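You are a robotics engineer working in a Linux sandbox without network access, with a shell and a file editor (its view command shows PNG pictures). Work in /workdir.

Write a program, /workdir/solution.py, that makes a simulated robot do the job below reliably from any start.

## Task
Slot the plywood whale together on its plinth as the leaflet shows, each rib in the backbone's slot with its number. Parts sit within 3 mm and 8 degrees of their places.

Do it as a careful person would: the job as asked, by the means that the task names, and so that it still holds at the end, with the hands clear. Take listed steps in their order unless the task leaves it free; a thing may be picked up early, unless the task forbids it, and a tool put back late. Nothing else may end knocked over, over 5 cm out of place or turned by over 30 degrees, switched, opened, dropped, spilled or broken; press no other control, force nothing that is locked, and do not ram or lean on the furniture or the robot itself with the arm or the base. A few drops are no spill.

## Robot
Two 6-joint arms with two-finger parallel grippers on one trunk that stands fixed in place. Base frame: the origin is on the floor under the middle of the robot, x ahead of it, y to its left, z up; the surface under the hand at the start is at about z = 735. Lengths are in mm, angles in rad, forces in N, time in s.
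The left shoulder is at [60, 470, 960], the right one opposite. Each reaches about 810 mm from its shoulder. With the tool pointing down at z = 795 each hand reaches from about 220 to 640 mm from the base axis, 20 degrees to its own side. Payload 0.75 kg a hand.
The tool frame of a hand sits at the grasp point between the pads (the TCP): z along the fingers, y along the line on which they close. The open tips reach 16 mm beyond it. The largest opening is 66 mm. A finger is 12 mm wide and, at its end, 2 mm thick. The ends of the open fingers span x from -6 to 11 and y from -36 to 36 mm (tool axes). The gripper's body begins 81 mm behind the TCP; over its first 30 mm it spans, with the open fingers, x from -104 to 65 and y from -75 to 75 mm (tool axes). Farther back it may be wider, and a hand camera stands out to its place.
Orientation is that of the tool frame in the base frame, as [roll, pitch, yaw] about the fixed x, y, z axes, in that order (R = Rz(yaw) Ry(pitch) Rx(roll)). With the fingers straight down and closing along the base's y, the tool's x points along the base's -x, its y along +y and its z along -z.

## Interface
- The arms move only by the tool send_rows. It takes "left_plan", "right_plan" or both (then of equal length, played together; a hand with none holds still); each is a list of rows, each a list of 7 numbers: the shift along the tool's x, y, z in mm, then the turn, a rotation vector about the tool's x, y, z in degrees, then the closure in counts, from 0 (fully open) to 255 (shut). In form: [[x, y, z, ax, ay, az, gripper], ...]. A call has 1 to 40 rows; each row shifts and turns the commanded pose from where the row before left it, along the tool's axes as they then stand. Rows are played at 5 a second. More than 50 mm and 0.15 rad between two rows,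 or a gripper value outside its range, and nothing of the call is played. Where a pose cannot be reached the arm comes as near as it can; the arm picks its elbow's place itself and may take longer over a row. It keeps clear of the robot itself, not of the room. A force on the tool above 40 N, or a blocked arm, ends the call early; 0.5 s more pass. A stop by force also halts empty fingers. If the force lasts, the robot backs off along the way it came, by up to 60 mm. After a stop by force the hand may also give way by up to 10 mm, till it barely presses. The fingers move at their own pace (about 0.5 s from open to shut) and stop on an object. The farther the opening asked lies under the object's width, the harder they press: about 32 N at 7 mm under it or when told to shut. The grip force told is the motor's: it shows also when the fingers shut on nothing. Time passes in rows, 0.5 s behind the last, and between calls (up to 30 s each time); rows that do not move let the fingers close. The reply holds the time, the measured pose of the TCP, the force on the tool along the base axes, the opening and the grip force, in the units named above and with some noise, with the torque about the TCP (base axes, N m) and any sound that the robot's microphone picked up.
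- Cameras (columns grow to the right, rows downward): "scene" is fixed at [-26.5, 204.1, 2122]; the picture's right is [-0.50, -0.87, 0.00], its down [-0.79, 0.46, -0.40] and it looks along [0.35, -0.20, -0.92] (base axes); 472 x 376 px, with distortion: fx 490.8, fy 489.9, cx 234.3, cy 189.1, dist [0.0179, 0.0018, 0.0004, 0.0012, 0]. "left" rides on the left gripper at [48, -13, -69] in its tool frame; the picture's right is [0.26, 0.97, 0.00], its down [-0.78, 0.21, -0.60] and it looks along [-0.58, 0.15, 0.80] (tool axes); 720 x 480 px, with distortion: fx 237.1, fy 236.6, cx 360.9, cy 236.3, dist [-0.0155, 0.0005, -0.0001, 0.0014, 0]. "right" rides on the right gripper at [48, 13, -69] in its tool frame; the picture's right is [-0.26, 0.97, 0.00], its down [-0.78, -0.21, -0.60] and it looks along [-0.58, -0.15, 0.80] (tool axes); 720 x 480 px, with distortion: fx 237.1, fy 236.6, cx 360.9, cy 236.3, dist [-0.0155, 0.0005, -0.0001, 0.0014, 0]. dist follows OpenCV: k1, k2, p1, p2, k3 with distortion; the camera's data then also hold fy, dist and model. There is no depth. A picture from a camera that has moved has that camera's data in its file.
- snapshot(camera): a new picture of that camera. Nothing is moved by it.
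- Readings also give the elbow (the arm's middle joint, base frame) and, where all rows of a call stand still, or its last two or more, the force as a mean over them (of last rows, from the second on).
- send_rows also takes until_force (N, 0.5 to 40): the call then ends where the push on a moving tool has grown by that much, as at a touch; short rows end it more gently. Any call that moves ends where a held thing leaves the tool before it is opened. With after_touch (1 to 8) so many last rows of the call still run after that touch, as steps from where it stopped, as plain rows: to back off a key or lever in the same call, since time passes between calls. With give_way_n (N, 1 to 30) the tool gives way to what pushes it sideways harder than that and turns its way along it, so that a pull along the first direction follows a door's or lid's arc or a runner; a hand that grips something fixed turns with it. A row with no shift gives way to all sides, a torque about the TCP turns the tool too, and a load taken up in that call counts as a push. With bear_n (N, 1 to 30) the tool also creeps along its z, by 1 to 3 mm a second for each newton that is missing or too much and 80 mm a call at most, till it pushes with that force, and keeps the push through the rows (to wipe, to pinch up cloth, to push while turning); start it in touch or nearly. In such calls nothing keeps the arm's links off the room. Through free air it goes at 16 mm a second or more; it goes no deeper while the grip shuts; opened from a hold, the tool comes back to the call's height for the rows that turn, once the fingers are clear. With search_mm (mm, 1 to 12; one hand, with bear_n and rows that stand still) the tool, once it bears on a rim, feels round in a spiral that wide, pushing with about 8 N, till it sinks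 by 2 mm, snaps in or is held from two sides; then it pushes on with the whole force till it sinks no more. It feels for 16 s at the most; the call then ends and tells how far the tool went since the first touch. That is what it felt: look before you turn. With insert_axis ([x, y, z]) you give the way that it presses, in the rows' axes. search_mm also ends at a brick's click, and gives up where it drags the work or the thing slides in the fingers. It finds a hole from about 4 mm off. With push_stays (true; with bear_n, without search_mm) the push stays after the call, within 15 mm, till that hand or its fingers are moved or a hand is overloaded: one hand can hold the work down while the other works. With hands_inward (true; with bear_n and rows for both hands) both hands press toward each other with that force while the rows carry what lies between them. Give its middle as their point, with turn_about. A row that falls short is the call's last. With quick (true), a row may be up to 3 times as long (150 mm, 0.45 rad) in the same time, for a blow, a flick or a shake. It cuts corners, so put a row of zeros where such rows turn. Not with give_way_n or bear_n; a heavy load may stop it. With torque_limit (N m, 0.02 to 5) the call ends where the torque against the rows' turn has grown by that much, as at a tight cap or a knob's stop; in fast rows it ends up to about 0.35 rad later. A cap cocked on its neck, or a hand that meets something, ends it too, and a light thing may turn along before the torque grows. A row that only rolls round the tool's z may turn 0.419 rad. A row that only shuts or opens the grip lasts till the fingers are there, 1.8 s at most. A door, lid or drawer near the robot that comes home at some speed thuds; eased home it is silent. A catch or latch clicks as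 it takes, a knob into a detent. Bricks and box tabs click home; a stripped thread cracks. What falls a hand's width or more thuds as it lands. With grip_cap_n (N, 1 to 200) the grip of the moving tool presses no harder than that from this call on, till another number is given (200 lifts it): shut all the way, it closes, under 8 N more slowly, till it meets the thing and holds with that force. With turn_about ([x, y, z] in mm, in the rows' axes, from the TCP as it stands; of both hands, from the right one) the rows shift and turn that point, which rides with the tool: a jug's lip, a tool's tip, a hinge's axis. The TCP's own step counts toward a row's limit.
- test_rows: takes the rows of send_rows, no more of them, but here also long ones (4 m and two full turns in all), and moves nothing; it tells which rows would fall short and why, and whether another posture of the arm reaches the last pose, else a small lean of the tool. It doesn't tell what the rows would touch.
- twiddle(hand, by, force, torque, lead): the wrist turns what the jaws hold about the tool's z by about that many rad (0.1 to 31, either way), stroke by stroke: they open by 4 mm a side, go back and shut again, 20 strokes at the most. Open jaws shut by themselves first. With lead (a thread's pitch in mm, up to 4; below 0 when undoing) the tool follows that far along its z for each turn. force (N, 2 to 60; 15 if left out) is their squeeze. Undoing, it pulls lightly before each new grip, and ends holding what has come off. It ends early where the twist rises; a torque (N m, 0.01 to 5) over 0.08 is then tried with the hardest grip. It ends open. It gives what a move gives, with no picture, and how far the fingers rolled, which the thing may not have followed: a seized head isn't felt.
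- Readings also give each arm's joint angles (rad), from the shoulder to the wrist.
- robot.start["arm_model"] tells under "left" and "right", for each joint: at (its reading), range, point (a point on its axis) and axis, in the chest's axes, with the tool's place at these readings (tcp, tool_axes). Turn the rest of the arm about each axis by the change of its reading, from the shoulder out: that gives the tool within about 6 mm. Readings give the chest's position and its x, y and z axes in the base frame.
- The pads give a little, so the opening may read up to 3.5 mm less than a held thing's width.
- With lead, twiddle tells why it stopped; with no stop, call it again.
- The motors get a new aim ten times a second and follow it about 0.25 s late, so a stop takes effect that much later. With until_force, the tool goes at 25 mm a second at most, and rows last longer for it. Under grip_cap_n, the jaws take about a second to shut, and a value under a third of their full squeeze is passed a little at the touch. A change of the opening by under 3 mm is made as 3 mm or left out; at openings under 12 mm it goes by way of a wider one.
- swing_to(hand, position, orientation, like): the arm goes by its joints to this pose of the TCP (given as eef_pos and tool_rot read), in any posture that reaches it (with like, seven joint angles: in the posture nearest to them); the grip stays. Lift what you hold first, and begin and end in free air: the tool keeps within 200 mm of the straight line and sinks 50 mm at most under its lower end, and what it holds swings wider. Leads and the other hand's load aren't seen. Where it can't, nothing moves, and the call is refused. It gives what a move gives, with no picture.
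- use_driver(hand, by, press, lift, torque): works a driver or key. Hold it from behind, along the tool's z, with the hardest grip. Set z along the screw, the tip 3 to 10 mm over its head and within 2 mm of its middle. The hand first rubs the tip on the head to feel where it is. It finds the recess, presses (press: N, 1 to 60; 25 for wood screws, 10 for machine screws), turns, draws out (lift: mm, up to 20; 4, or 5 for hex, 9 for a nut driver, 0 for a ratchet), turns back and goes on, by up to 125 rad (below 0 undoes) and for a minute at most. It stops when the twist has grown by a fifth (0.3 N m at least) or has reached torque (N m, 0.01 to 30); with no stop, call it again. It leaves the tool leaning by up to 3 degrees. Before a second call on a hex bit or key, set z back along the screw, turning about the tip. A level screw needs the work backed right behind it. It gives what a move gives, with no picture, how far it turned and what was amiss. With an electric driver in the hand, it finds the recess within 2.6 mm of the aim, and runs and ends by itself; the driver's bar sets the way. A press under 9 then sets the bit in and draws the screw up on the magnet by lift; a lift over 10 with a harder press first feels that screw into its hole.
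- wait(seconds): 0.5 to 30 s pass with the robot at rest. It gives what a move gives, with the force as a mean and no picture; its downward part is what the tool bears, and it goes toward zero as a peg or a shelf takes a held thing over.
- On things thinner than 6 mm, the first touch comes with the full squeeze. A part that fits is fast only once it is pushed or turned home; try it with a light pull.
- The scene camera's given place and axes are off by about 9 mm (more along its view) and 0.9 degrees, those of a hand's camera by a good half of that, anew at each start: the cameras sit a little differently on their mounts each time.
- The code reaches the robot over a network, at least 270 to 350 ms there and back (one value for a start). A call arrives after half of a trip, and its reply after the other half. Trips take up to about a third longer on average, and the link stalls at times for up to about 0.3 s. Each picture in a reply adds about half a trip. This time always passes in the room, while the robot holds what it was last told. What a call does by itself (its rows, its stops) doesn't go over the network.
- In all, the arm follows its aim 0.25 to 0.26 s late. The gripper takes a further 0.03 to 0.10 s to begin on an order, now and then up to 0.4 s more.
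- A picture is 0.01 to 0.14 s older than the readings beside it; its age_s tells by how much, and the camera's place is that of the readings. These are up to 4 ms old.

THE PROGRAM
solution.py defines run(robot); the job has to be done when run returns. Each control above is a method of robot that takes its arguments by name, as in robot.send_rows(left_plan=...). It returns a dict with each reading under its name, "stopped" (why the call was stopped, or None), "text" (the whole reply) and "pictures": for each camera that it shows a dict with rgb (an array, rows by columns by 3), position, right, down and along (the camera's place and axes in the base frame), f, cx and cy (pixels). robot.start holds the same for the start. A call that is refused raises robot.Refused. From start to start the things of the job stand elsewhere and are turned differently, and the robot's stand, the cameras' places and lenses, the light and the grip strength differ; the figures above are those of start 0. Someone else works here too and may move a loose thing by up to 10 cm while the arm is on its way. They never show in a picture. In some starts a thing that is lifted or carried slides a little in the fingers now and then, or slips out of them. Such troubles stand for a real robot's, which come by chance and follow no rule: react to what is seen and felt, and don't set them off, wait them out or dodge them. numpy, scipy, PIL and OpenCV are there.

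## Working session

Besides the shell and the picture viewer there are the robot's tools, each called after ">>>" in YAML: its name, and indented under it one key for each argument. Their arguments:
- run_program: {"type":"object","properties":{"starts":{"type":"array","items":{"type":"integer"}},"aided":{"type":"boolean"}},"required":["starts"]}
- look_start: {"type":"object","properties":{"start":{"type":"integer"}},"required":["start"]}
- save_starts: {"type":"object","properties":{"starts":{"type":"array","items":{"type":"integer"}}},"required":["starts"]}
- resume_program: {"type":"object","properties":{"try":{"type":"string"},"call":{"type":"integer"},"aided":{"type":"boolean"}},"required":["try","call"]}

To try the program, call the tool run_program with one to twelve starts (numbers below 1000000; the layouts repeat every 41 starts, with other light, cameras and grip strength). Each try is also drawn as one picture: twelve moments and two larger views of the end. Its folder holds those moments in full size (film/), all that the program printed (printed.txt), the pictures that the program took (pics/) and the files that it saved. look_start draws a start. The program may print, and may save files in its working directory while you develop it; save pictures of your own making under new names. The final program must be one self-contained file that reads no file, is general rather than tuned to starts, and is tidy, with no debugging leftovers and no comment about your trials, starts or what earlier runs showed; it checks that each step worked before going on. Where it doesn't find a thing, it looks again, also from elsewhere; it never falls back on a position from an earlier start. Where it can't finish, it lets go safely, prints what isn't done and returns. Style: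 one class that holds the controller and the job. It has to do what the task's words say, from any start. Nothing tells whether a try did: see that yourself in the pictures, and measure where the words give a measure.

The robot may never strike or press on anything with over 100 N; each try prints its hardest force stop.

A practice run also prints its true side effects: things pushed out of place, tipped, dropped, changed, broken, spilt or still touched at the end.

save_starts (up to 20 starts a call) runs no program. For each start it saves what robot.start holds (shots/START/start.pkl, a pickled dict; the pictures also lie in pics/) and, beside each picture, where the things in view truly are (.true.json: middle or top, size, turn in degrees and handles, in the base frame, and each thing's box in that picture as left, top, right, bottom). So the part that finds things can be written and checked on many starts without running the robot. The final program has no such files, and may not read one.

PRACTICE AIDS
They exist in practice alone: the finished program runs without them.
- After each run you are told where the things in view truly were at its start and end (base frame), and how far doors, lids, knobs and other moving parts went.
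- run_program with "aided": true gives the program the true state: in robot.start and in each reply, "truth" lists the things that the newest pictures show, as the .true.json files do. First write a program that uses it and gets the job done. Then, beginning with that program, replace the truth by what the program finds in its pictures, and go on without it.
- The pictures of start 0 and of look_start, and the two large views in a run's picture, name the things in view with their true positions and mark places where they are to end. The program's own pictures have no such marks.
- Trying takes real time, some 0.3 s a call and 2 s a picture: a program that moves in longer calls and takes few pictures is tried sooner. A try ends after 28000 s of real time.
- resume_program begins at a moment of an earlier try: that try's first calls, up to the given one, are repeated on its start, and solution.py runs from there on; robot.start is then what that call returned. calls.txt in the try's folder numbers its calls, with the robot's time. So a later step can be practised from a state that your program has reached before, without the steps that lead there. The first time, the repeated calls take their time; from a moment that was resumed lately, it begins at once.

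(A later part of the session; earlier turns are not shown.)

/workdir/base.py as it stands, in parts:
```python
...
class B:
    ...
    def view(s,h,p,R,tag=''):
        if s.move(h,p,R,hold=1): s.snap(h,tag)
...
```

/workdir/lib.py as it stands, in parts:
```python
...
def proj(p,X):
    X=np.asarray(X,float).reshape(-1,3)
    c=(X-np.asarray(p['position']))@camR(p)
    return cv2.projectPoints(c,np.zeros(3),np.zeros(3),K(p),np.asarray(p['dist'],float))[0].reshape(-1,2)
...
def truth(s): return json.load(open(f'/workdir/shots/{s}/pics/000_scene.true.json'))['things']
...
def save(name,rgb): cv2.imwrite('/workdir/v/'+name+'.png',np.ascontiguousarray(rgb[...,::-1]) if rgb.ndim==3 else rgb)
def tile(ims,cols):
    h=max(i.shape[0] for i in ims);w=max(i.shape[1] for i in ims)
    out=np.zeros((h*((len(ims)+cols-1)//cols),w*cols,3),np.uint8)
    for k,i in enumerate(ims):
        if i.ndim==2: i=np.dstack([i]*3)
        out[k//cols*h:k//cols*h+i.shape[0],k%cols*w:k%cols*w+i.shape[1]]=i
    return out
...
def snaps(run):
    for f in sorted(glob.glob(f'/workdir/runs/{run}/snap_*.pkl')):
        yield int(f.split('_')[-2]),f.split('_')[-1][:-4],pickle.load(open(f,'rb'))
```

View /workdir/v/a.png

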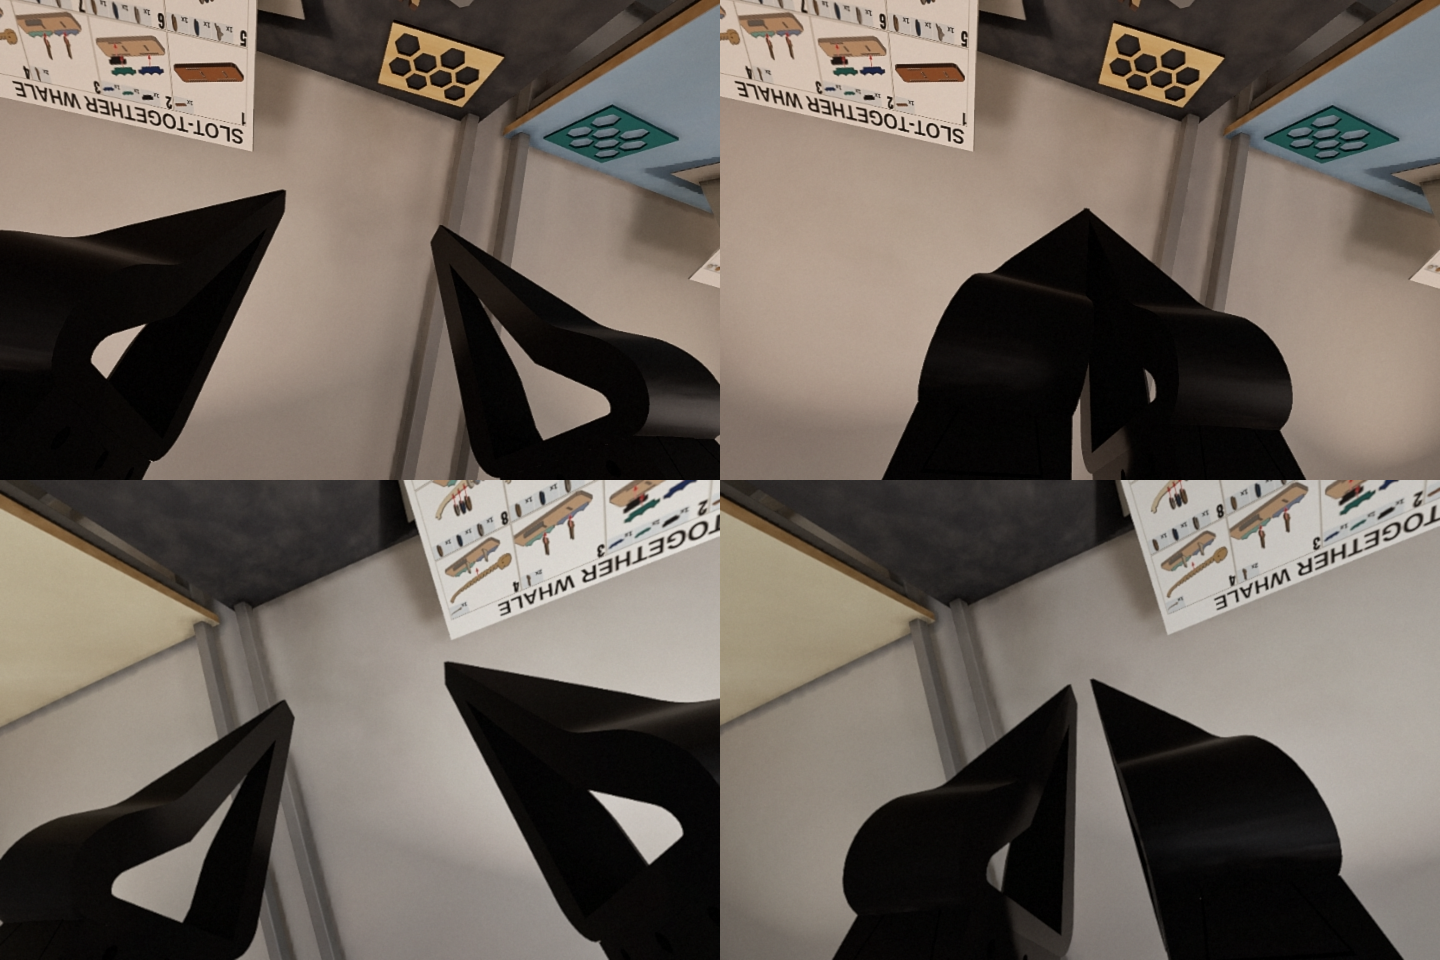

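```bash
mkdir -p /workdir/src; cd /workdir; cat > src/a_geom.py <<'E'
from types import SimpleNamespace as Record

import cv2
import numpy as np
from scipy.spatial.transform import Rotation


# ---------------------------------------------------------------- poses (4 x 4 matrices, mm)

def rot(vector):
    """Rotation matrix of a rotation vector (rad)."""
    return cv2.Rodrigues(np.array(vector, float))[0]


def rotvec(matrix):
    return Rotation.from_matrix(matrix[:3, :3]).as_rotvec()


def pose(shift=(0, 0, 0), rotation=None):
    out = np.eye(4)
    out[:3, 3] = shift
    if rotation is not None:
        out[:3, :3] = rotation
    return out


def move(x=0.0, y=0.0, z=0.0):
    return pose((x, y, z))


def turn(axis, degrees):
    return pose(rotation=rot(np.radians(degrees) * np.eye(3)["xyz".index(axis)]))


def inv(p):
    return pose(-p[:3, :3].T @ p[:3, 3], p[:3, :3].T)


def twist(six):
    """Pose of a shift (mm) and a rotation vector (rad)."""
    return pose(six[:3], rot(six[3:]))


def untwist(p):
    return np.r_[p[:3, 3], rotvec(p)]


def apply(p, points):
    return np.asarray(points, float) @ p[:3, :3].T + p[:3, 3]


def spread(shift, degrees):
    """Standard deviations of a twist from those of its shift (mm) and its turn (degrees)."""
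    return np.r_[np.ones(3) * shift, np.radians(np.ones(3) * degrees)]


def heading(p):
    """Direction of a pose's x axis on the table, in degrees."""
    return np.degrees(np.arctan2(p[1, 0], p[0, 0]))


def level(p, z):
    """The upright pose at height z that is nearest to p."""
    return move(p[0, 3], p[1, 3], z) @ turn("z", heading(p))


# ---------------------------------------------------------------- meshes

def mesh(points, faces, materials):
    points = np.array(points, float)
    normals = np.array([np.cross(points[f], np.roll(points[f], -1, 0)).sum(0) for f in faces])
    sides = {}
    for k, face in enumerate(faces):
        for a, b in zip(face, np.roll(face, -1)):
            sides.setdefault((min(a, b), max(a, b)), []).append(k)
    return Record(points=points, faces=[np.array(f) for f in faces], materials=np.array(materials),
                  normals=normals / np.linalg.norm(normals, axis=1)[:, None],
                  first=np.array([f[0] for f in faces]), edges=np.array(list(sides)),
                  edge_faces=np.array([(s[0], s[-1]) for s in sides.values()]))


def anticlockwise(outline):
    outline = np.array(outline, float)
    return outline if cv2.contourArea(outline.astype("f4"), True) > 0 else outline[::-1]


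def loft(low, high, cap, rim, marks=()):
    """Solid between two outlines in space; marks are (outline, material) patches upon it."""
    n = len(low)
    points = [*low, *high]
    faces = [list(range(n - 1, -1, -1)), list(range(n, 2 * n))]
    faces += [[k, (k + 1) % n, n + (k + 1) % n, n + k] for k in range(n)]
    materials = [cap, cap] + [rim] * n
    for outline, material in marks:
        faces.append(list(range(len(points), len(points) + len(outline))))
        points += list(outline)
        materials.append(material)
    return mesh(points, faces, materials)


def slab(outline, low, high, cap, rim, marks=(), frame=np.eye(4)):
    """An outline in x and y drawn out along z, with flat marks on both faces."""
    def at(shape, z):
        return apply(frame, np.c_[anticlockwise(shape), np.full(len(shape), z)])
    patches = [(at(shape, high + 0.05), material) for shape, material in marks]
    patches += [(at(shape, low - 0.05)[::-1], material) for shape, material in marks]
    return loft(at(outline, low), at(outline, high), cap, rim, patches)


def box(x0, x1, y0, y1, corner=0.0):
    if not corner:
        return [(x0, y0), (x1, y0), (x1, y1), (x0, y1)]
    return [(x0 + corner, y0), (x1 - corner, y0), (x1, y0 + corner), (x1, y1 - corner),
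            (x1 - corner, y1), (x0 + corner, y1), (x0, y1 - corner), (x0, y0 + corner)]


def mirrored(half):
    """A whole outline from its right half."""
    return list(half) + [(-x, y) for x, y in reversed(half) if x]

E
cat > src/c_vision.py <<'E'

# ---------------------------------------------------------------- pictures

NEAR = 12.0


def make_view(picture):
    """A picture with its lens; `pose` is the camera's pose as the robot gives it."""
    axes = np.array([picture["right"], picture["down"], picture["along"]], float).T
    rgb = np.asarray(picture["rgb"], "f4")
    return Record(rgb=rgb, size=np.array(rgb.shape[1::-1]),
                  pose=pose(picture["position"], Rotation.from_matrix(axes).as_matrix()),
                  focal=np.array([picture["f"], picture.get("fy", picture["f"])]),
                  centre=np.array([picture["cx"], picture["cy"]]),
                  dist=np.array(picture.get("dist", np.zeros(5)), float))


def project(view, points):
    """Undistorted pixels of points in the camera's frame."""
    return points[..., :2] / np.maximum(points[..., 2:], 1e-3) * view.focal + view.centre


def colours_at(view, pixels):
    """The picture's colours at a 2-D array of undistorted pixels."""
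    x, y = np.moveaxis(np.clip((pixels - view.centre) / view.focal, -3, 3), -1, 0)
    k1, k2, p1, p2 = view.dist[:4]
    r2 = x * x + y * y
    radial = 1 + k1 * r2 + k2 * r2 * r2
    u = (x * radial + 2 * p1 * x * y + p2 * (r2 + 2 * x * x)) * view.focal[0] + view.centre[0]
    v = (y * radial + p1 * (r2 + 2 * y * y) + 2 * p2 * x * y) * view.focal[1] + view.centre[1]
    return cv2.remap(view.rgb, u.astype("f4"), v.astype("f4"), cv2.INTER_LINEAR,
                     borderMode=cv2.BORDER_REPLICATE)


def clip_near(polygon):
    out = []
    for a, b in zip(polygon, np.roll(polygon, -1, 0)):
        if a[2] >= NEAR:
            out.append(a)
        if (a[2] >= NEAR) != (b[2] >= NEAR):
            out.append(a + (b - a) * (NEAR - a[2]) / (b[2] - a[2]))
    return np.array(out)


def render(view, bodies):
    """Which face of which body each pixel shows; bodies are (mesh, pose in the camera's frame)."""
    width, height = view.size
    face_at = np.zeros((height, width), np.int32)
    nearness = np.zeros((height, width), "f4")
    columns, rows = np.arange(width, dtype="f4"), np.arange(height, dtype="f4")[:, None]
    planes, materials, owners, starts = [np.zeros((1, 3))], [[UNKNOWN]], [[-1]], []
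    count = 1
    for index, (shape, place) in enumerate(bodies):
        points = apply(place, shape.points)
        normals = shape.normals @ place[:3, :3].T
        offsets = np.einsum("ij,ij->i", normals, points[shape.first])
        plane = normals / np.minimum(offsets, -1e-6)[:, None]
        plane[:, :2] /= view.focal
        plane[:, 2] -= plane[:, :2] @ view.centre
        pixels = project(view, points)
        ahead = points[:, 2] >= NEAR
        outside = (pixels.max(0) < 0).any() or (pixels.min(0) > view.size).any()
        for k in np.flatnonzero(offsets < -1e-3) if ahead.any() and not outside else ():
            face = shape.faces[k]
            if not ahead[face].any():
                continue
            outline = pixels[face] if ahead[face].all() else project(view, clip_near(points[face]))
            x0, y0 = np.maximum(outline.min(0), 0).astype(int)
            x1, y1 = np.minimum(outline.max(0) + 2, view.size).astype(int)
            if x1 <= x0 or y1 <= y0:
                continue
            mask = np.zeros((y1 - y0, x1 - x0), np.uint8)
            cv2.fillPoly(mask, [np.round((outline - (x0, y0)) * 16).astype(np.int32)], 1, shift=4)
            a, b, c = plane[k].astype("f4")
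            near = np.minimum(a * columns[x0:x1] + b * rows[y0:y1] + c,
                              1 / max(points[face, 2].min(), NEAR) * 1.001)
            front = (mask > 0) & (near > nearness[y0:y1, x0:x1])
            nearness[y0:y1, x0:x1][front] = near[front]
            face_at[y0:y1, x0:x1][front] = count + k
        starts.append(count)
        count += len(plane)
        planes.append(plane)
        materials.append(shape.materials)
        owners.append(np.full(len(plane), index))
    return Record(face_at=face_at, planes=np.vstack(planes), starts=starts,
                  materials=np.concatenate(materials), owners=np.concatenate(owners))


def edge_samples(view, bodies, wanted, spacing):
    """Points on the visible edges of the wanted bodies, with the materials on either side."""
    drawn = render(view, bodies)
    found = []
    for index in wanted:
        shape, place = bodies[index]
        points = apply(place, shape.points)
        a, b = points[shape.edges[:, 0]], points[shape.edges[:, 1]]
        depth = np.maximum(np.minimum(a[:, 2], b[:, 2]), 50)
        counts = np.clip(np.round(np.linalg.norm(b - a, axis=1) * view.focal[0] / depth / spacing), 1, 90)
        counts = counts.astype(int)
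        edge = np.repeat(np.arange(len(a)), counts)
        share = (np.arange(len(edge)) - np.repeat(np.cumsum(counts) - counts, counts) + 0.5) / counts[edge]
        along = (b - a)[edge]
        spot = a[edge] + along * share[:, None]
        pixel = project(view, spot)
        tangent = project(view, spot + 1e-3 * along) - pixel
        length = np.linalg.norm(tangent, axis=1) + 1e-12
        normal = tangent[:, ::-1] * (1, -1) / length[:, None]
        keep = (spot[:, 2] > NEAR) & (pixel > 7).all(1) & (pixel < view.size - 8).all(1) & (length > 2e-3)
        keep &= (length * 1e3 / counts[edge] > 0.4 * spacing) | (np.arange(len(edge)) % 2 == 0)
        edge, spot, pixel, normal = edge[keep], spot[keep], pixel[keep], normal[keep]
        beside = np.round(pixel[:, None] + normal[:, None] * np.array([-2.8, -1.6, 1.6, 2.8])[:, None]).astype(int)
        faces = drawn.face_at[beside[..., 1], beside[..., 0]]
        material = drawn.materials[faces]
        own = shape.edge_faces[edge] + drawn.starts[index]
        keep = (faces[:, 1:3, None] == own[:, None]).any((1, 2))
        near = np.einsum("nkj,nj->nk", drawn.planes[faces[:, 1:3]], np.c_[pixel, np.ones(len(pixel))])
        keep &= (near * spot[:, 2:] < 1.004).all(1)
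        keep &= (material[:, 0] == material[:, 1]) & (material[:, 2] == material[:, 3])
        keep &= (material[:, 1] != material[:, 2]) & (material != HIDDEN).all(1)
        found.append((spot[keep], pixel[keep], normal[keep], material[keep, 1:3],
                      np.full(keep.sum(), index), edge[keep]))
    names = ("spot", "pixel", "normal", "sides", "body", "edge")
    return Record(drawn=drawn, **{n: np.concatenate(column) for n, column in zip(names, zip(*found))})


def tint(colour):
    """Hue of a colour, drawn toward grey where it is too dark to tell."""
    logs = np.log(colour + 14.0)
    return np.stack([logs[..., 0] - logs[..., 1], logs[..., 2] - logs[..., 1]], -1)


def likeness(colour, material, palette):
    """How well colours fit a material (0 to 1), whatever the shade that it lies in."""
    expected = palette[material]
    ratio = (colour.sum(-1) + 6) / (expected.sum(-1) + 6)
    shade = np.clip(ratio, 0.3, 1.7)
    miss = ((tint(colour) - tint(expected * shade[..., None])) ** 2).sum(-1) / 0.2 ** 2
    miss = miss + (np.log(ratio / shade) / 0.3) ** 2
    return np.where(material == UNKNOWN, 0.6, np.exp(-0.5 * miss))


def edge_candidates(view, samples, reach, keep=4):
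    """The best few colour steps on each sample's normal: their offsets (px) and scores."""
    steps = np.arange(-reach - 3, reach + 4)
    line = samples.pixel[:, None] + samples.normal[:, None] * steps[:, None]
    across = samples.normal[:, None, ::-1] * (1, -1)
    profile = sum(colours_at(view, line + across * k) for k in (-1, 0, 1)) / 3
    before, after = profile[:, :-4], profile[:, 4:]
    slope = profile[:, 3:-1] - profile[:, 1:-3]
    first, second = samples.sides[:, :1], samples.sides[:, 1:]
    expected = view.palette[second] - view.palette[first]
    expected /= np.linalg.norm(expected, axis=-1, keepdims=True) + 1e-6
    size = np.linalg.norm(slope, axis=-1)
    agree = np.einsum("ntc,nkc->nt", slope, expected) / (size + 1e-6)
    open_side = (samples.sides == UNKNOWN).any(1)[:, None]
    agree = np.where(open_side, 0.8 + 0.2 * agree, np.clip(0.35 + 0.9 * agree, 0, 1))
    contrast = size / (12 + 0.12 * np.linalg.norm(before + after, axis=-1) / 2)
    score = contrast ** 2 / (1 + contrast ** 2) * agree
    score *= (0.2 + 0.8 * likeness(before, first, view.palette)) * (0.2 + 0.8 * likeness(after, second, view.palette))
    low, mid, high = size[:, :-2], size[:, 1:-1], size[:, 2:]
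    score = np.where((mid >= low) & (mid > high), score[:, 1:-1], 0)
    offset = steps[3:-3] + 0.5 * (high - low) / np.maximum(2 * mid - low - high, 1e-6)
    best = np.argsort(-score, 1)[:, :keep]
    score = np.take_along_axis(score, best, 1)
    return np.where(score > 0, np.take_along_axis(offset, best, 1), 0), score


def sensitivity(view, samples, frame):
    """How far each sample moves along its normal (px) under a twist of the given frame."""
    gain = samples.normal * view.focal / samples.spot[:, 2:]
    pull = np.c_[gain, -(gain * samples.spot[:, :2]).sum(1) / samples.spot[:, 2]] @ frame[:3, :3]
    return np.c_[pull, np.cross(apply(inv(frame), samples.spot), pull)]


SAMPLE_WEIGHT = 0.25


def settle(jacobian, offset, score, start, widths):
    """Robust least squares on the candidates, with a unit prior on every parameter."""
    now = start.copy()
    for width in widths:
        miss = offset - (jacobian @ (now - start))[:, None]
        weight = score * np.exp(-0.5 * (miss / width) ** 2)
        weight /= weight.sum(1, keepdims=True) + 0.12
        weight *= SAMPLE_WEIGHT / width ** 2
        info = (jacobian.T * weight.sum(1)) @ jacobian + np.eye(len(now))
        now = now + np.linalg.solve(info, jacobian.T @ (weight * miss).sum(1) - now)
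    return now, info


def support(offset, score, shift, width):
    return (score * np.exp(-0.5 * ((offset - shift[:, None]) / width) ** 2)).max(1)


def best_start(jacobian, offset, score, start, reach):
    """Tries many draws from the prior and settles the most promising of them."""
    draws = np.random.default_rng(0).normal(size=(2500, len(start))) - start
    draws[0] = 0
    grid = np.arange(-reach - 1, reach + 2)
    table = (score[:, None] * np.exp(-0.5 * ((offset[:, None] - grid[:, None]) / 2.5) ** 2)).max(2)
    table[:, [0, -1]] = 0
    some = np.arange(0, len(score), max(1, len(score) // 400))
    cells = np.clip(np.round(draws @ jacobian[some].T).astype(int) + reach + 1, 0, len(grid) - 1)
    results = []
    for k in [0, *np.argsort(-table[some, cells].sum(1))[:9]]:
        shifted = offset - (jacobian @ draws[k])[:, None]
        now, _ = settle(jacobian, shifted, score, start + draws[k], (4, 3, 3, 2, 2, 1.5, 1.5, 1, 1))
        merit = support(offset, score, jacobian @ (now - start), 1.2).sum() - now @ now
        results.append((merit, now))
    return max(results, key=lambda result: result[0])[1]


def fit(view, bodies, groups, wanted, reaches=(16, 6, 3)):
    """Moves groups of bodies so that the edges of the wanted ones lie on those in the picture.

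    bodies maps names to (mesh, pose in the camera's frame). A group is (names, frame, sigma):
    these bodies may twist together about that frame, by about sigma.
    """
    names = list(bodies)
    sigma = np.concatenate([group[2] for group in groups])
    state = np.zeros(len(sigma))

    def placed():
        places = {name: place for name, (_, place) in bodies.items()}
        for (members, frame, _), six in reversed(list(zip(groups, (state * sigma).reshape(-1, 6)))):
            change = frame @ twist(six) @ inv(frame)
            places.update({name: change @ places[name] for name in members})
        return places

    info = np.eye(len(state))
    for reach in reaches:
        places = placed()
        samples = edge_samples(view, [(bodies[name][0], places[name]) for name in names],
                               [names.index(name) for name in wanted], 4 if reach < 8 else 6)
        if not len(samples.spot):
            samples.support = np.zeros(0)
            break
        offset, score = edge_candidates(view, samples, reach)
        jacobian = np.hstack([sensitivity(view, samples, frame)
                              * np.isin(samples.body, [names.index(name) for name in members])[:, None]
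                              for members, frame, _ in groups]) * sigma
        start = state
        if reach >= 8:
            state = best_start(jacobian, offset, score, start, reach)
        else:
            widths = (2.5, 2, 1.5, 1.2, 1, 1, 0.8, 0.8) if reach > 3 else (1.2, 1, 0.8, 0.7, 0.6, 0.6)
            state, info = settle(jacobian, offset, score, start, widths)
        samples.shift = jacobian @ (state - start)
        samples.support = support(offset, score, samples.shift, 1.0)
    hits = samples.support > 0.12
    return Record(places=placed(), samples=samples, state=state.reshape(-1, 6), names=names,
                  twists=(state * sigma).reshape(-1, 6),
                  covariance=np.linalg.inv(info) * np.outer(sigma, sigma),
                  seen={name: int((samples.body == names.index(name)).sum()) for name in wanted},
                  hits={name: int(hits[samples.body == names.index(name)].sum()) for name in wanted})

E
cat > src/b_model.py <<'E'

# ---------------------------------------------------------------- the kit
UNKNOWN, HIDDEN, BLACK, PLY, BURNT, BLUE, WHITE, CHERRY, GREY, SEA, TEAL, SKY, PINE, TABLE, INK = range(15)
PALETTE = np.array([(90,90,90),(12,12,12),(14,13,12),(160,125,78),(66,42,32),(42,72,118),(160,155,148),(178,112,72),(112,110,106),
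  (40,66,150),(30,125,120),(100,145,195),(215,185,125),(62,60,60),(32,22,18)],float)
PLINTH=slab(box(-165,165,-63,63,14),0,20,CHERRY,BURNT,[(box(-128.5,-26.5,41.5,50.5),INK),(box(26.5,128.5,41.5,50.5),INK),(box(-93.5,-84.5,-23,23),INK),(box(26.5,35.5,-23,23),INK),(box(21,92,-54.5,-45.5),INK)])
E
cat > dev.py <<'E'
import sys
from lib import *
for f in ('a_geom','b_model','c_vision'): exec(open(f'/workdir/src/{f}.py').read())
np.set_printoptions(precision=2,suppress=True,linewidth=170)
def V(r,h=None):
    p=r['pictures'][h] if h else list(r['pictures'].values())[0]
    v=make_view(p); v.palette=PALETTE; return v
def tcp(r,h): return pose(r[h+'_eef_pos'],Rot.from_euler('xyz',r[h+'_tool_rot']).as_matrix())
def undist(v):
    a,b=np.meshgrid(np.arange(v.size[0]),np.arange(v.size[1])); return colours_at(v,np.dstack([a,b]).astype(float))
def draw(v,res,zoom=2,crop=None,flip=True,gamma=.8):
    im=(255*(np.clip(undist(v),0,255)/255)**gamma).astype(np.uint8); im=cv2.resize(im,None,fx=zoom,fy=zoom,interpolation=cv2.INTER_CUBIC)
    s=res.samples if hasattr(res,'samples') else res
    P=s.pixel+(s.normal*s.shift[:,None] if hasattr(s,'shift') else 0)
    for p,k in zip(P,getattr(s,'support',np.ones(len(P)))):
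        cv2.circle(im,tuple(np.round(((p+.5)*zoom-.5)*16).astype(int)),10 if zoom<3 else 16,(0,255,0) if k>.12 else (255,0,0),-1,cv2.LINE_AA,4)
    if crop: im=im[int(crop[2]*zoom):int(crop[3]*zoom),int(crop[0]*zoom):int(crop[1]*zoom)]
    return np.ascontiguousarray(im[::-1,::-1]) if flip else im
E
cat > fing.py <<'E'
from dev import *
from scipy.optimize import least_squares
# silhouette points of the fingers against the wall
data=[];mounts=[]
for run in('006_start0','006_start8','006_start14'):
    S=list(snaps(run))
    for h in('left','right'):
        L=[r for n,hh,r in S if hh==h][:6]; ci=len(mounts)
        mounts.append(inv(tcp(L[0],h))@V(L[0]).pose)
        for r in L:
            v=V(r); g=undist(v).mean(2); m=(cv2.GaussianBlur(g,(0,0),.7)<55).astype(np.uint8); m[:170]=0
            n,lab,st,_=cv2.connectedComponentsWithStats(m); m=np.isin(lab,[k for k in range(1,n) if st[k,4]>5000]).astype(np.uint8)
            cs,_=cv2.findContours(m,cv2.RETR_EXTERNAL,cv2.CHAIN_APPROX_NONE)
            tips=[c[:,0][c[:,0,1].argmin()] for c in cs]
            if r[h+'_opening']>60 or r[h+'_opening']<1: print(run,h,r[h+'_opening'],tips,np.percentile(g[m>0],[5,50,95]),v.rgb[330:400,340:380].mean((0,1)))
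            data.append((ci,h,r[h+'_opening'],m))
for M in mounts[:2]: print(M, np.degrees(rotvec(M)))
pickle.dump((data,mounts),open('fing.pkl','wb'))
E
python3 fing.py
```

```text
006_start0 left 65.9 [array([440, 225], dtype=int32), array([279, 190], dtype=int32)] [ 1.7   6.46 27.04] [144.37 129.   117.47]
006_start0 left 0.0 [array([364, 209], dtype=int32)] [ 1.58  4.58 28.62] [7.78 6.36 5.43]
006_start0 right 65.9 [array([283, 220], dtype=int32), array([446, 182], dtype=int32)] [ 3.14  8.05 31.71] [142.76 135.38 129.35]
006_start0 right 0.0 [array([359, 202], dtype=int32)] [ 2.04  5.56 24.06] [34.77 32.76 30.63]
006_start8 left 65.9 [array([448, 213], dtype=int32), array([272, 172], dtype=int32)] [ 2.99 14.46 27.39] [206.3  185.59 167.  ]
006_start8 left 0.0 [array([368, 193], dtype=int32)] [ 3.17  8.26 30.73] [10.55  8.13  6.98]
006_start8 right 65.9 [array([269, 208], dtype=int32), array([443, 170], dtype=int32)] [ 3.86 12.28 28.  ] [171.31 152.17 134.09]
006_start8 right 0.0 [array([352, 188], dtype=int32)] [ 2.52  9.   21.96] [10.32  7.43  5.76]
006_start14 left 65.9 [array([445, 207], dtype=int32), array([159, 170], dtype=int32)] [ 3.04 16.72 32.91] [209.3  203.83 193.29]
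006_start14 left 0.0 [array([358, 187], dtype=int32)] [ 5.79 14.62 34.8 ] [84.53 81.45 76.81]
006_start14 right 65.9 [array([290, 212], dtype=int32), array([445, 174], dtype=int32)] [ 4.04 10.76 31.07] [161.09 151.13 138.76]
006_start14 right 0.0 [array([364, 194], dtype=int32)] [ 2.65  8.8  26.55] [27.42 24.71 21.75]
[[  0.25  -0.78  -0.58  48.74]
 [  0.97   0.2    0.15 -11.02]
 [ -0.    -0.6    0.8  -69.85]
 [  0.     0.     0.     1.  ]] [-31.14 -23.92  72.58]
[[ -0.26  -0.78  -0.58  47.24]
 [  0.97  -0.21  -0.15  12.63]
 [ -0.    -0.6    0.8  -69.33]
 [  0.     0.     0.     1.  ]] [-25.7  -33.33 100.89]
```

```bash
cd /workdir; cat > fing.py <<'E'
from dev import *
from scipy.optimize import least_squares
import dev
def wedge(P):
    xa,xb,t,xc,xd,T,zt=P[:7]
    return np.array([(xa,0,zt),(xb,0,zt),(xb,t,zt),(xa,t,zt),(xc,0,-40),(xd,0,-40),(xd,T,-40),(xc,T,-40)])
data=[];mounts=[]
for run in('006_start0','006_start8','006_start14'):
    S=list(snaps(run))
    for h in('left','right'):
        L=[r for n,hh,r in S if hh==h][:6]; ci=len(mounts)
        mounts.append(inv(tcp(L[0],h))@V(L[0]).pose)
        for r in L[:5]:
            v=V(r); g=undist(v).mean(2); m=(cv2.GaussianBlur(g,(0,0),.7)<55).astype(np.uint8); m[:160]=0
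            m=cv2.morphologyEx(m,cv2.MORPH_OPEN,np.ones((2,2)))
            n,lab,st,_=cv2.connectedComponentsWithStats(m); m=np.isin(lab,[k for k in range(1,n) if st[k,4]>5000]).astype(np.uint8)
            cs,_=cv2.findContours(m,cv2.RETR_EXTERNAL,cv2.CHAIN_APPROX_NONE)
            if len(cs)!=2: continue
            cs=sorted([c[:,0].astype(float) for c in cs],key=lambda c:c[:,0].mean())
            gs=cv2.GaussianBlur(g,(0,0),.6); gx=cv2.Sobel(gs,cv2.CV_32F,1,0);gy=cv2.Sobel(gs,cv2.CV_32F,0,1)
            for sg,c in zip((-1,1),cs):
                tip=c[c[:,1].argmin()]
                if tip[1]<163: continue
                d=c-tip; dist=np.linalg.norm(d,axis=1); inner=d[:,0]*sg<0.62*d[:,1]
                c=c[(dist<70)|(inner&(dist<170))][::2]
                i=c.astype(int); n=np.c_[gx[i[:,1],i[:,0]],gy[i[:,1],i[:,0]]]; n/=np.linalg.norm(n,axis=1)[:,None]+1e-9
                ts=np.arange(-3,3.01,.25); L2=(c[:,None]+n[:,None]*ts[:,None]).astype('f4')
                pr=cv2.remap(np.hypot(gx,gy),L2[...,0],L2[...,1],cv2.INTER_CUBIC); w=np.maximum(pr-.5*pr.max(1,keepdims=True),0)
                c=c+n*((w*ts).sum(1)/w.sum(1))[:,None]
                data.append((ci,sg,r[h+'_opening'],c,v))
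def sd(poly,c):
    a=poly;b=np.roll(poly,-1,0);e=b-a;e/=np.linalg.norm(e,axis=1)[:,None]+1e-9;n=np.c_[e[:,1],-e[:,0]]
    return ((c[:,None]-a)*n).sum(2).max(1)
def res(x):
    out=[(x[6:7]-16)*20,x[7:8]/1]; W=wedge(x)
    for k in range(6): out.append(x[8+6*k:14+6*k]/spread(3,.4))
    for ci,sg,o,c,v in data:
        M=mounts[ci]@twist(x[8+6*ci:14+6*ci]); p=project(v,apply(inv(M),(W+(0,o/2+x[7],0))*(1,sg,1)))
        hull=p[cv2.convexHull(p.astype('f4'),returnPoints=False)[:,0]]
        out.append(sd(hull,c)*.5)
    return np.concatenate(out)
x=np.r_[-3,3,1.5,-12,12,22,16,0,np.zeros(36)]
x=least_squares(res,x,loss='soft_l1',f_scale=1,x_scale=np.r_[np.ones(8),np.tile(spread(3,.4),6)]).x
s=least_squares(res,x,loss='cauchy',f_scale=.3,x_scale=np.r_[np.ones(8),np.tile(spread(3,.4),6)]);x=s.x
print(x[:8],np.percentile(abs(s.fun)*2,[50,90,99]))
for k in range(6):
    e=x[8+6*k:14+6*k];M=mounts[k]@twist(e); print('given',mounts[k][:3,3],np.degrees(rotvec(mounts[k])),'err',e[:3],np.degrees(e[3:]),'true',M[:3,3],np.degrees(rotvec(M)))
pickle.dump((x,mounts),open('fing.pkl','wb'))
E
python3 fing.py
```

```text
[ -3.79   4.68  -5.64 -23.93  19.09  17.5   17.12   5.74] [0.17 1.15 5.25]
given [ 48.74 -11.02 -69.85] [-31.14 -23.92  72.58] err [-2.27 -4.94 -2.61] [ 0.01 -0.16  0.53] true [ 53.5  -14.63 -69.  ] [-31.17 -23.93  73.14]
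given [ 47.24  12.63 -69.33] [-25.7  -33.33 100.89] err [-1.78 -3.87 -0.41] [-0.37  0.28 -0.22] true [ 50.93  11.78 -67.35] [-26.12 -33.5  100.51]
given [ 48.24 -14.44 -69.79] [-31.24 -23.98  72.42] err [-0.3   0.23  3.77] [-0.35 -0.2   0.23] true [ 45.81 -14.11 -66.91] [-31.47 -24.33  72.65]
given [ 47.79  12.68 -69.44] [-25.69 -33.25 100.81] err [ 1.93 -0.38  5.83] [-1.36 -0.08 -0.12] true [ 44.23  13.74 -64.54] [-26.53 -34.55 100.41]
given [ 49.22 -14.15 -70.11] [-31.29 -24.08  72.31] err [ 3.29  2.32 10.88] [-0.04 -0.5   0.61] true [ 41.97  -8.82 -62.78] [-31.18 -24.39  73.05]
given [ 47.83  12.9  -69.31] [-25.73 -33.57 100.69] err [-4.31  1.78 -5.95] [0.09 0.54 0.3 ] true [ 51.     9.28 -75.14] [-26.24 -33.07 100.82]
```

```bash
cd /workdir; python3 - <<'E'
s=open('fing.py').read()
s=s.replace("(xc,0,-40),(xd,0,-40)","(xc,P[7],-40),(xd,P[7],-40)").replace("(W+(0,o/2+x[7],0))","(W+(0,o/2,0))").replace("(x[6:7]-16)*20,x[7:8]/1]","(x[6:7]-16)*200,(x[2:3]-2)*3,x[7:8]/2]")
s+='''
ims=[]
for ci,sg,o,c,v in data:
    if ci in(0,5) and (o>60 or o<10):
        M=mounts[ci]@twist(x[8+6*ci:14+6*ci]); p=project(v,apply(inv(M),(wedge(x)+(0,o/2,0))*(1,sg,1)))
        hull=p[cv2.convexHull(p.astype('f4'),returnPoints=False)[:,0]]
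        im=cv2.resize((255*(undist(v)/255)**.6).astype(np.uint8),None,fx=3,fy=3,interpolation=cv2.INTER_CUBIC)
        cv2.polylines(im,[np.round(((hull+.5)*3-.5)*16).astype(np.int32)],True,(0,255,0),1,cv2.LINE_AA,4)
        t=(p[:4].mean(0)*3).astype(int); ims.append(im[t[1]-50:t[1]+300,t[0]-175:t[0]+175])
save('a',tile(ims,4))
'''
open('fing.py','w').write(s)
E
python3 fing.py
```

```text
[  2.88  12.65   1.71 -20.61  21.29  26.52  16.     5.92] [0.12 0.37 5.98]
given [ 48.74 -11.02 -69.85] [-31.14 -23.92  72.58] err [-2.26 -5.38 -6.38] [2.27 0.71 0.82] true [ 56.01 -15.27 -71.76] [-29.87 -21.65  73.47]
given [ 47.24  12.63 -69.33] [-25.7  -33.33 100.89] err [-2.   -4.2  -4.25] [ 2.02 -0.51 -0.55] true [ 53.46  12.22 -70.23] [-23.67 -31.94 100.96]
given [ 48.24 -14.44 -69.79] [-31.24 -23.98  72.42] err [-0.04 -0.12  0.2 ] [2.25 0.6  0.61] true [ 48.21 -14.47 -69.56] [-29.86 -21.88  73.14]
given [ 47.79  12.68 -69.44] [-25.69 -33.25 100.81] err [ 1.58 -0.66  2.19] [ 1.38 -0.84 -0.5 ] true [ 46.63  14.   -67.29] [-23.83 -32.67 100.89]
given [ 49.22 -14.15 -70.11] [-31.29 -24.08  72.31] err [3.74 2.   7.25] [2.79 0.23 1.04] true [ 44.44  -9.01 -65.5 ] [-29.34 -21.83  73.64]
given [ 47.83  12.9  -69.31] [-25.73 -33.57 100.69] err [-4.55  1.74 -9.57] [ 2.55 -0.19 -0.05] true [ 53.19   9.62 -78.02] [-23.77 -31.41 101.25]
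```

View /workdir/v/a.png

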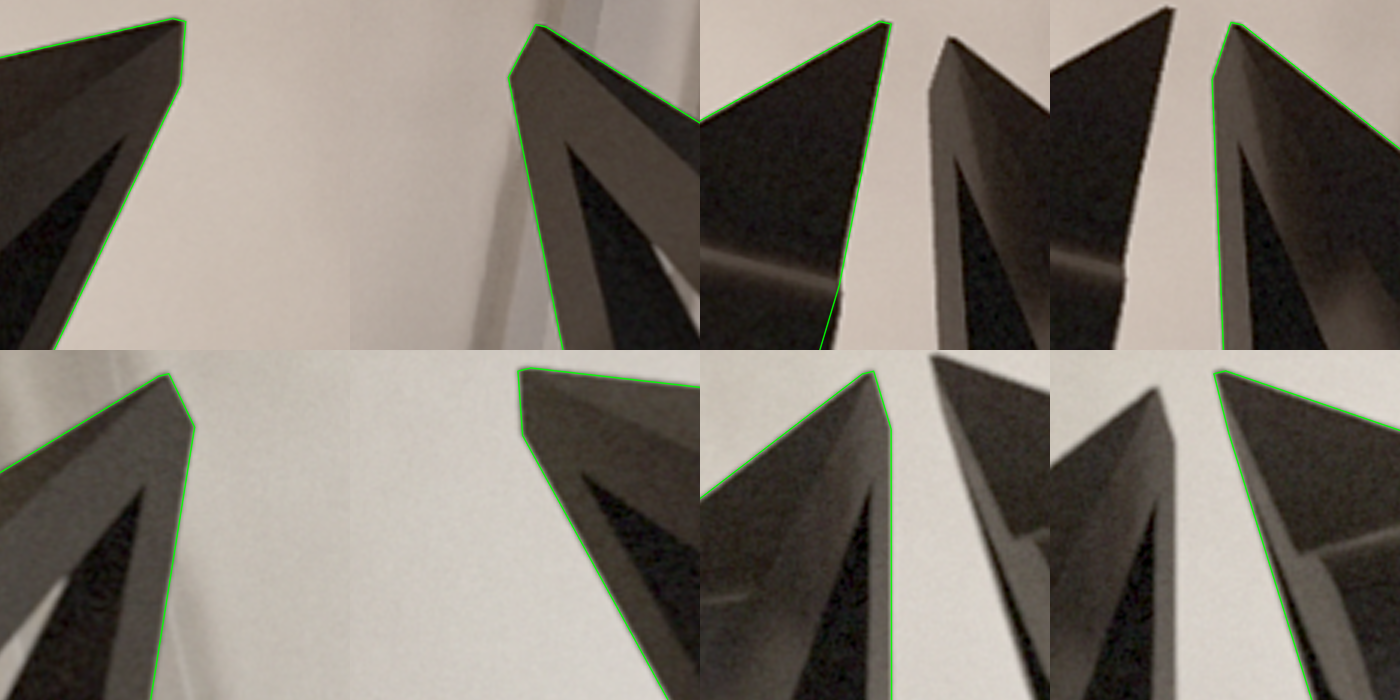

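```bash
cd /workdir; python3 - <<'E'
s=open('fing.py').read()
s=s.replace("(inner&(dist<170))","(inner&(dist<(170 if (sg>0)==(h=='left') or r[h+'_opening']>30 else 80)))")
s=s.replace("return np.array([(xa,0,zt),(xb,0,zt),(xb,t,zt),(xa,t,zt),(xc,P[7],-40)","return np.array([(xa,P[46],zt+P[44]),(xb,0,zt),(xb,t,zt),(xa,t,zt+P[44]),(xc,P[45],-40)")
s=s.replace("np.zeros(36)]","np.zeros(39)]").replace("np.tile(spread(3,.4),6)]","np.tile(spread(3,.4),6),1,1,1]").replace("x[7:8]/2]","x[7:8]/5,x[44:47]/3,(x[0:1]+x[1:2]-5)*10,x[8:44].reshape(6,6).mean(0)[3:]*5000]").replace("print(x[:8],","print(x[:8],x[44:],")
s=s.replace("s=least_squares(res,x,loss='cauchy',f_scale=.3,","s=least_squares(res,x,loss='soft_l1',f_scale=.3,")
open('fing.py','w').write(s)
E
python3 fing.py
```

```text
[ -2.46   7.46   1.81 -23.13  18.34  26.95  16.     6.18] [0.54 5.73 0.05] [0.11 0.33 1.83]
given [ 48.74 -11.02 -69.85] [-31.14 -23.92  72.58] err [-2.81 -5.3  -3.49] [0.04 0.28 0.39] true [ 54.15 -15.35 -69.49] [-31.38 -23.57  72.87]
given [ 47.24  12.63 -69.33] [-25.7  -33.33 100.89] err [-1.55 -3.88 -1.47] [-0.11 -0.02 -0.21] true [ 51.49  12.16 -68.2 ] [-25.69 -33.48 100.67]
given [ 48.24 -14.44 -69.79] [-31.24 -23.98  72.42] err [-0.6   0.19  2.86] [0.01 0.16 0.19] true [ 46.29 -14.55 -67.6 ] [-31.38 -23.8   72.55]
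given [ 47.79  12.68 -69.44] [-25.69 -33.25 100.81] err [ 2.21 -0.15  4.86] [-0.8  -0.46 -0.14] true [ 44.54  14.11 -65.46] [-25.8  -34.31 100.64]
given [ 49.22 -14.15 -70.11] [-31.29 -24.08  72.31] err [2.96 2.44 9.92] [ 0.52 -0.1   0.63] true [ 42.35  -9.26 -63.63] [-30.96 -23.69  73.03]
given [ 47.83  12.9  -69.31] [-25.73 -33.57 100.69] err [-3.92  1.66 -6.85] [0.34 0.15 0.3 ] true [ 51.51   9.83 -75.8 ] [-25.73 -33.11 101.  ]
```

```bash
cd /workdir; python3 - <<'E'
s=open('src/c_vision.py').read()
s=s.replace("    sigma = np.concatenate([group[2] for group in groups])\n    state = np.zeros(len(sigma))","    root = block_diag(*[np.diag(sigma) if sigma.ndim == 1 else sigma for _, _, sigma in groups])\n    state = np.zeros(len(root))")
s=s.replace("(state * sigma).reshape","(root @ state).reshape").replace("for members, frame, _ in groups]) * sigma","for members, frame, _ in groups]) @ root").replace("np.linalg.inv(info) * np.outer(sigma, sigma)","root @ np.linalg.inv(info) @ root.T")
s=s.replace("these bodies may twist together about that frame, by about sigma.","these bodies may twist together about that frame, by about sigma (six standard deviations,\n    or the square root of a covariance).")
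open('src/c_vision.py','w').write(s)
s=open('src/a_geom.py').read()
s=s.replace("from scipy.spatial","from scipy.linalg import block_diag\nfrom scipy.spatial")
open('src/a_geom.py','w').write(s)
E
cat >> src/b_model.py <<'E'

def finger(side, material):
    tip = [(-2.46, 0.05, 16.5), (7.46, 0, 16), (7.46, 1.8, 16), (-2.46, 1.8, 16.5)]
    root = [(-23.1, 5.75, -40), (18.35, 6.2, -40), (18.35, 26.95, -40), (-23.1, 26.95, -40)]
    return loft(*[(np.array(ring) * (1, side, 1))[::side] for ring in (root, tip)], material, material)

def knuckle(side):
    front = [(-20, 3, -22), (16, 3, -22), (16, 27, -22), (-20, 27, -22)]
    back = [(-32, 2, -72), (31, 2, -72), (31, 62, -72), (-32, 62, -72)]
    return loft(*[(np.array(ring) * (1, side, 1))[::side] for ring in (back, front)], HIDDEN, HIDDEN)
FINGERS={(s,m):finger(s,m) for s in(1,-1) for m in(BLACK,HIDDEN)}
KNUCKLES={s:knuckle(s) for s in(1,-1)}
def hand_bodies(tool, opening, material=HIDDEN):
    bodies = {}
    for side in (1, -1):
        place = tool @ move(y=side * opening / 2)
        bodies[f"finger{side}"] = (FINGERS[side, material], place)
        bodies[f"knuckle{side}"] = (KNUCKLES[side], place)
    return bodies
E
cat >> dev.py <<'E'
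def calib_mount(L,h):
    M=inv(tcp(L[0],h))@V(L[0],h).pose; tool=inv(M); root=np.diag(spread((4,4,6),.5))
    for k,r in enumerate(L):
        v=V(r,h); B=hand_bodies(tool,r[h+'_opening'],BLACK)
        F=pose(rotation=None) if k==0 else F
        res=fit(v,B,[(list(B),np.eye(4),root)],['finger1','finger-1'],(30,10,6,3,3) if k==0 else(6,3,3))
        tool=twist(res.twists[0])@tool; root=np.linalg.cholesky(res.covariance)
    return inv(tool),res,v
E
cat > cal.py <<'E'
from dev import *
import time
out={};ims=[]
for run,s in(('006_start0',0),('006_start8',8),('006_start14',14)):
    S=list(snaps(run)); t=truth(s)[0]; P=move(*t['centre'][:2],735)@turn('z',t['yaw'])
    for h in('left','right'):
        L=[r for n,hh,r in S if hh==h]
        M,res,v=calib_mount([L[0],L[3]],h); print(run,h,M[:3,3],np.degrees(rotvec(M)),res.hits,res.seen)
        if s==0: ims.append(draw(v,res,1))
        E=np.eye(4); rows=[]
        for k,r in enumerate(L[6:]):
            v=V(r,h); T=tcp(r,h); t0=time.time()
            C=T@E@M; B={'p':(PLINTH,inv(C)@P),**hand_bodies(inv(M),r[h+'_opening'])}
            res=fit(v,B,[(['p'],inv(M),spread(5,3) if k==0 else spread(4,1.5))],['p'],(40,16,6,3,3) if k==0 else (24,8,6,3,3))
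            Tt=P@inv(res.places['p'])@inv(M); e=inv(T)@Tt
            good=res.hits['p']>.7*res.seen['p']
            if good: E=e; rows.append((T,Tt,np.array(r[h+'_joint angles']),res.covariance,r[h+'_wrist_force']))
            if s==0: print(k,res.hits['p'],res.seen['p'],'base',Tt[:3,3]-T[:3,3],np.degrees(rotvec(Tt@inv(T))),'tool',e[:3,3],np.degrees(rotvec(e)),'%.2f'%(time.time()-t0))
            if s==0 and k in(3,9): ims.append(draw(v,res,1))
        out[s,h]=rows; print(len(rows),len(L)-6)
pickle.dump(out,open('cal.pkl','wb')); save('a',tile(ims,2))
E
python3 cal.py
```

```text
006_start0 left [ 54.24 -15.21 -69.66] [-31.33 -23.66  72.87] {'finger1': 64, 'finger-1': 51} {'finger1': 64, 'finger-1': 52}
0 356 367 base [-2.16  2.46 -0.73] [-0.61 -0.81  1.34] tool [2.17 2.45 0.72] [ 0.61 -0.82 -1.33] 0.06
1 416 430 base [-1.54  2.16  0.88] [-0.35 -0.31  1.23] tool [ 1.56  2.15 -0.89] [ 0.35 -0.32 -1.22] 0.06
2 435 446 base [-2.31  3.82 -0.65] [-0.85 -0.83  1.15] tool [ 2.4   3.82 -0.1 ] [ 0.43 -0.81 -1.37] 0.06
3 404 434 base [ 0.05  3.66 -1.72] [-0.74 -0.07  1.17] tool [0.52 3.65 1.67] [ 0.32 -0.05 -1.35] 0.06
4 407 417 base [-1.39  4.3  -2.42] [-0.83 -0.78  1.02] tool [2.48 4.33 1.21] [ 0.11 -0.77 -1.31] 0.05
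5 453 461 base [-0.72  3.68 -1.13] [-0.92 -0.16  1.18] tool [1.22 3.69 0.5 ] [ 0.07 -0.17 -1.49] 0.06
6 351 361 base [-0.34  3.72 -0.19] [-0.71 -0.03  1.46] tool [2.65 2.63 0.16] [ 0.52 -0.48 -1.47] 0.05
7 349 359 base [-1.04  3.43 -0.35] [-0.74 -0.18  1.55] tool [2.99 1.97 0.4 ] [ 0.48 -0.6  -1.54] 0.05
8 344 352 base [-0.64  2.19  0.45] [-0.34 -0.17  1.62] tool [ 2.19 -0.64 -0.45] [-0.18 -0.35 -1.62] 0.05
9 268 272 base [-2.33  3.5  -0.73] [-0.4  -0.96  1.43] tool [ 3.5  -2.34  0.7 ] [-0.97 -0.4  -1.42] 0.04
10 336 347 base [-2.6   3.06 -0.38] [-0.32 -1.    1.57] tool [ 3.04 -2.59 -0.61] [-1.46 -0.35 -1.15] 0.05
11 356 364 base [-3.53  2.51  1.25] [-0.07 -0.94  1.57] tool [ 1.98 -3.54 -1.97] [-1.41 -0.09 -1.16] 0.05
12 248 252 base [-1.2   3.   -0.78] [-0.3  -0.92  1.37] tool [ 2.71 -1.2   1.51] [-0.55 -0.31 -1.56] 0.04
13 226 228 base [-1.41  2.91 -0.68] [-0.31 -0.94  1.3 ] tool [ 2.62 -1.39  1.46] [-0.56 -0.33 -1.5 ] 0.04
14 352 368 base [-2.65  0.52  0.67] [ 0.4  -0.75  1.42] tool [ 1.79  2.1  -0.32] [ 0.42 -0.81 -1.38] 0.05
15 309 315 base [-2.42  1.82  0.88] [-0.18 -0.74  1.3 ] tool [ 0.8   2.97 -0.69] [ 0.83 -0.42 -1.18] 0.05
16 231 239 base [-4.92  0.98 -0.26] [-0.03 -1.89  1.55] tool [-0.98  4.93 -0.09] [ 2.37  0.03 -0.62] 0.05
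17 296 303 base [-4.64  1.38  2.16] [-0.21 -1.47  1.42] tool [-0.33  4.65 -2.52] [ 1.93  0.21 -0.65] 0.04
18 281 296 base [-3.09  0.13 -0.81] [ 0.5  -1.34  1.58] tool [-0.12  3.08  0.82] [ 1.35 -0.5  -1.58] 0.05
19 238 243 base [-2.09  1.35  1.34] [-0.22 -0.9   1.52] tool [-1.37  2.11 -1.29] [ 0.88  0.24 -1.52] 0.04
20 407 414 base [1.17 3.21 0.19] [-0.64  1.1   1.41] tool [-1.18  2.82 -1.54] [ 0.64  0.39 -1.74] 0.07
21 425 433 base [-0.69  1.68 -0.3 ] [-0.47  0.39  1.51] tool [ 0.68  1.66 -0.43] [ 0.49 -0.28 -1.53] 0.05
22 414 444 base [ 0.07  3.11 -0.88] [-0.64  0.29  1.39] tool [0.09 3.12 0.85] [ 0.39  0.28 -1.48] 0.06
23 440 448 base [-1.5   2.66  0.32] [-0.54 -0.28  1.34] tool [ 1.43  2.65 -0.58] [ 0.3  -0.29 -1.41] 0.06
24 24
006_start0 right [ 51.59  12.1  -68.21] [-25.81 -33.48 100.68] {'finger1': 35, 'finger-1': 77} {'finger1': 35, 'finger-1': 77}
0 425 444 base [-2.    4.71  2.54] [ 2.11 -0.01 -5.21] tool [ 1.97  4.7  -2.57] [-2.1   0.01  5.22] 0.07
1 393 447 base [-1.94  4.96  3.37] [ 1.81  0.27 -5.59] tool [ 1.95  4.91 -3.44] [-1.87  0.37  5.57] 0.06
2 299 324 base [-7.73  1.81  2.2 ] [ 4.58 -1.22 -4.37] tool [ 6.55  1.77 -4.67] [-2.87 -1.13  5.66] 0.05
3 404 440 base [-4.27  4.24  2.67] [ 3.66  0.49 -5.  ] tool [ 3.11  4.18 -4.04] [-1.78  0.61  5.92] 0.06
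4 288 304 base [-11.5    2.01   3.74] [ 5.89 -0.1  -2.97] tool [ 7.23  2.01 -9.69] [-3.1  -0.09  5.82] 0.05
5 518 555 base [-6.67  3.47  0.38] [ 4.69  1.16 -4.12] tool [ 5.2   3.46 -4.2 ] [-1.49  1.25  6.04] 0.07
6 369 413 base [-1.92  4.48  2.74] [ 1.96  0.43 -5.45] tool [-1.4   4.64 -2.79] [-1.8  -0.88  5.45] 0.05
7 332 436 base [-2.25  4.72  3.28] [ 1.84  0.29 -5.63] tool [-1.25  5.02 -3.37] [-1.72 -0.9   5.6 ] 0.06
8 321 351 base [-0.69  2.48  3.1 ] [ 2.15  0.61 -5.49] tool [-2.4   0.73 -3.15] [-0.75 -2.19  5.46] 0.05
9 339 359 base [-4.66  1.78  1.02] [ 2.48 -1.54 -5.38] tool [-1.73  4.67 -1.07] [ 1.46 -2.46  5.41] 0.05
10 386 403 base [-2.45  1.72  2.88] [ 2.08 -0.17 -5.84] tool [-2.55  2.5  -2.13] [ 2.05 -2.15  5.45] 0.05
11 393 427 base [-1.17  2.78  1.91] [ 2.04  0.07 -5.91] tool [-3.25  1.18 -0.89] [ 1.86 -2.1   5.59] 0.06
12 361 373 base [-6.29  3.35  0.75] [ 2.29 -3.19 -4.77] tool [-3.01  6.3  -1.63] [ 1.79 -2.29  5.45] 0.06
13 305 336 base [-2.24  2.77  1.66] [ 2.4  -0.57 -4.88] tool [-2.19  2.24 -2.38] [-0.85 -2.42  4.82] 0.05
14 327 347 base [-5.66  4.26  2.39] [ 1.66 -1.92 -5.39] tool [ 7.37 -0.41 -1.19] [-3.35 -0.27  4.92] 0.05
15 280 295 base [-3.42  5.58  1.83] [ 0.77 -1.26 -5.82] tool [ 6.43  2.03 -0.82] [-2.35 -0.33  5.51] 0.05
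16 276 286 base [-1.72  2.62  4.7 ] [ 1.07 -0.27 -6.07] tool [ 4.32 -1.72 -3.21] [-2.72  1.1   5.43] 0.04
17 254 267 base [-1.85  2.81  3.99] [ 1.23 -0.07 -5.83] tool [ 4.21 -1.84 -2.47] [-2.48  1.22  5.28] 0.04
18 279 295 base [-6.45  4.31  0.06] [ 2.54 -2.27 -5.47] tool [ 4.3  -6.46 -0.15] [-2.22  2.5   5.51] 0.05
19 292 305 base [-5.22  5.21  1.11] [ 2.02 -1.79 -5.47] tool [ 5.15 -5.26 -1.2 ] [-1.64  2.08  5.5 ] 0.04
20 419 424 base [2.05 1.07 3.75] [ 1.58  2.13 -5.84] tool [-2.02  2.51 -3.  ] [-1.62 -0.42  6.19] 0.05
21 391 420 base [1.79 2.16 4.9 ] [ 1.29  1.9  -5.85] tool [-1.68  3.95 -3.66] [-1.43 -0.59  6.09] 0.05
22 394 430 base [-2.68  4.4   2.56] [ 2.77  0.17 -5.2 ] tool [ 2.17  4.39 -3.02] [-1.81  0.19  5.61] 0.06
23 428 450 base [-3.4   4.5   2.62] [ 2.98  0.26 -5.07] tool [ 2.85  4.48 -3.23] [-2.03  0.3   5.52] 0.06
24 24
006_start8 left [ 46.33 -14.5  -67.74] [-31.37 -23.85  72.51] {'finger1': 66, 'finger-1': 44} {'finger1': 66, 'finger-1': 44}
15 24
006_start8 right [ 44.53  13.82 -65.47] [-25.97 -34.16 100.63] {'finger1': 35, 'finger-1': 85} {'finger1': 35, 'finger-1': 86}
22 23
006_start14 left [ 42.46  -9.12 -63.93] [-30.96 -23.77  73.04] {'finger1': 62, 'finger-1': 77} {'finger1': 63, 'finger-1': 77}
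24 24
006_start14 right [ 51.65   9.86 -75.87] [-25.86 -33.19 101.01] {'finger1': 33, 'finger-1': 68} {'finger1': 33, 'finger-1': 68}
22 22
```

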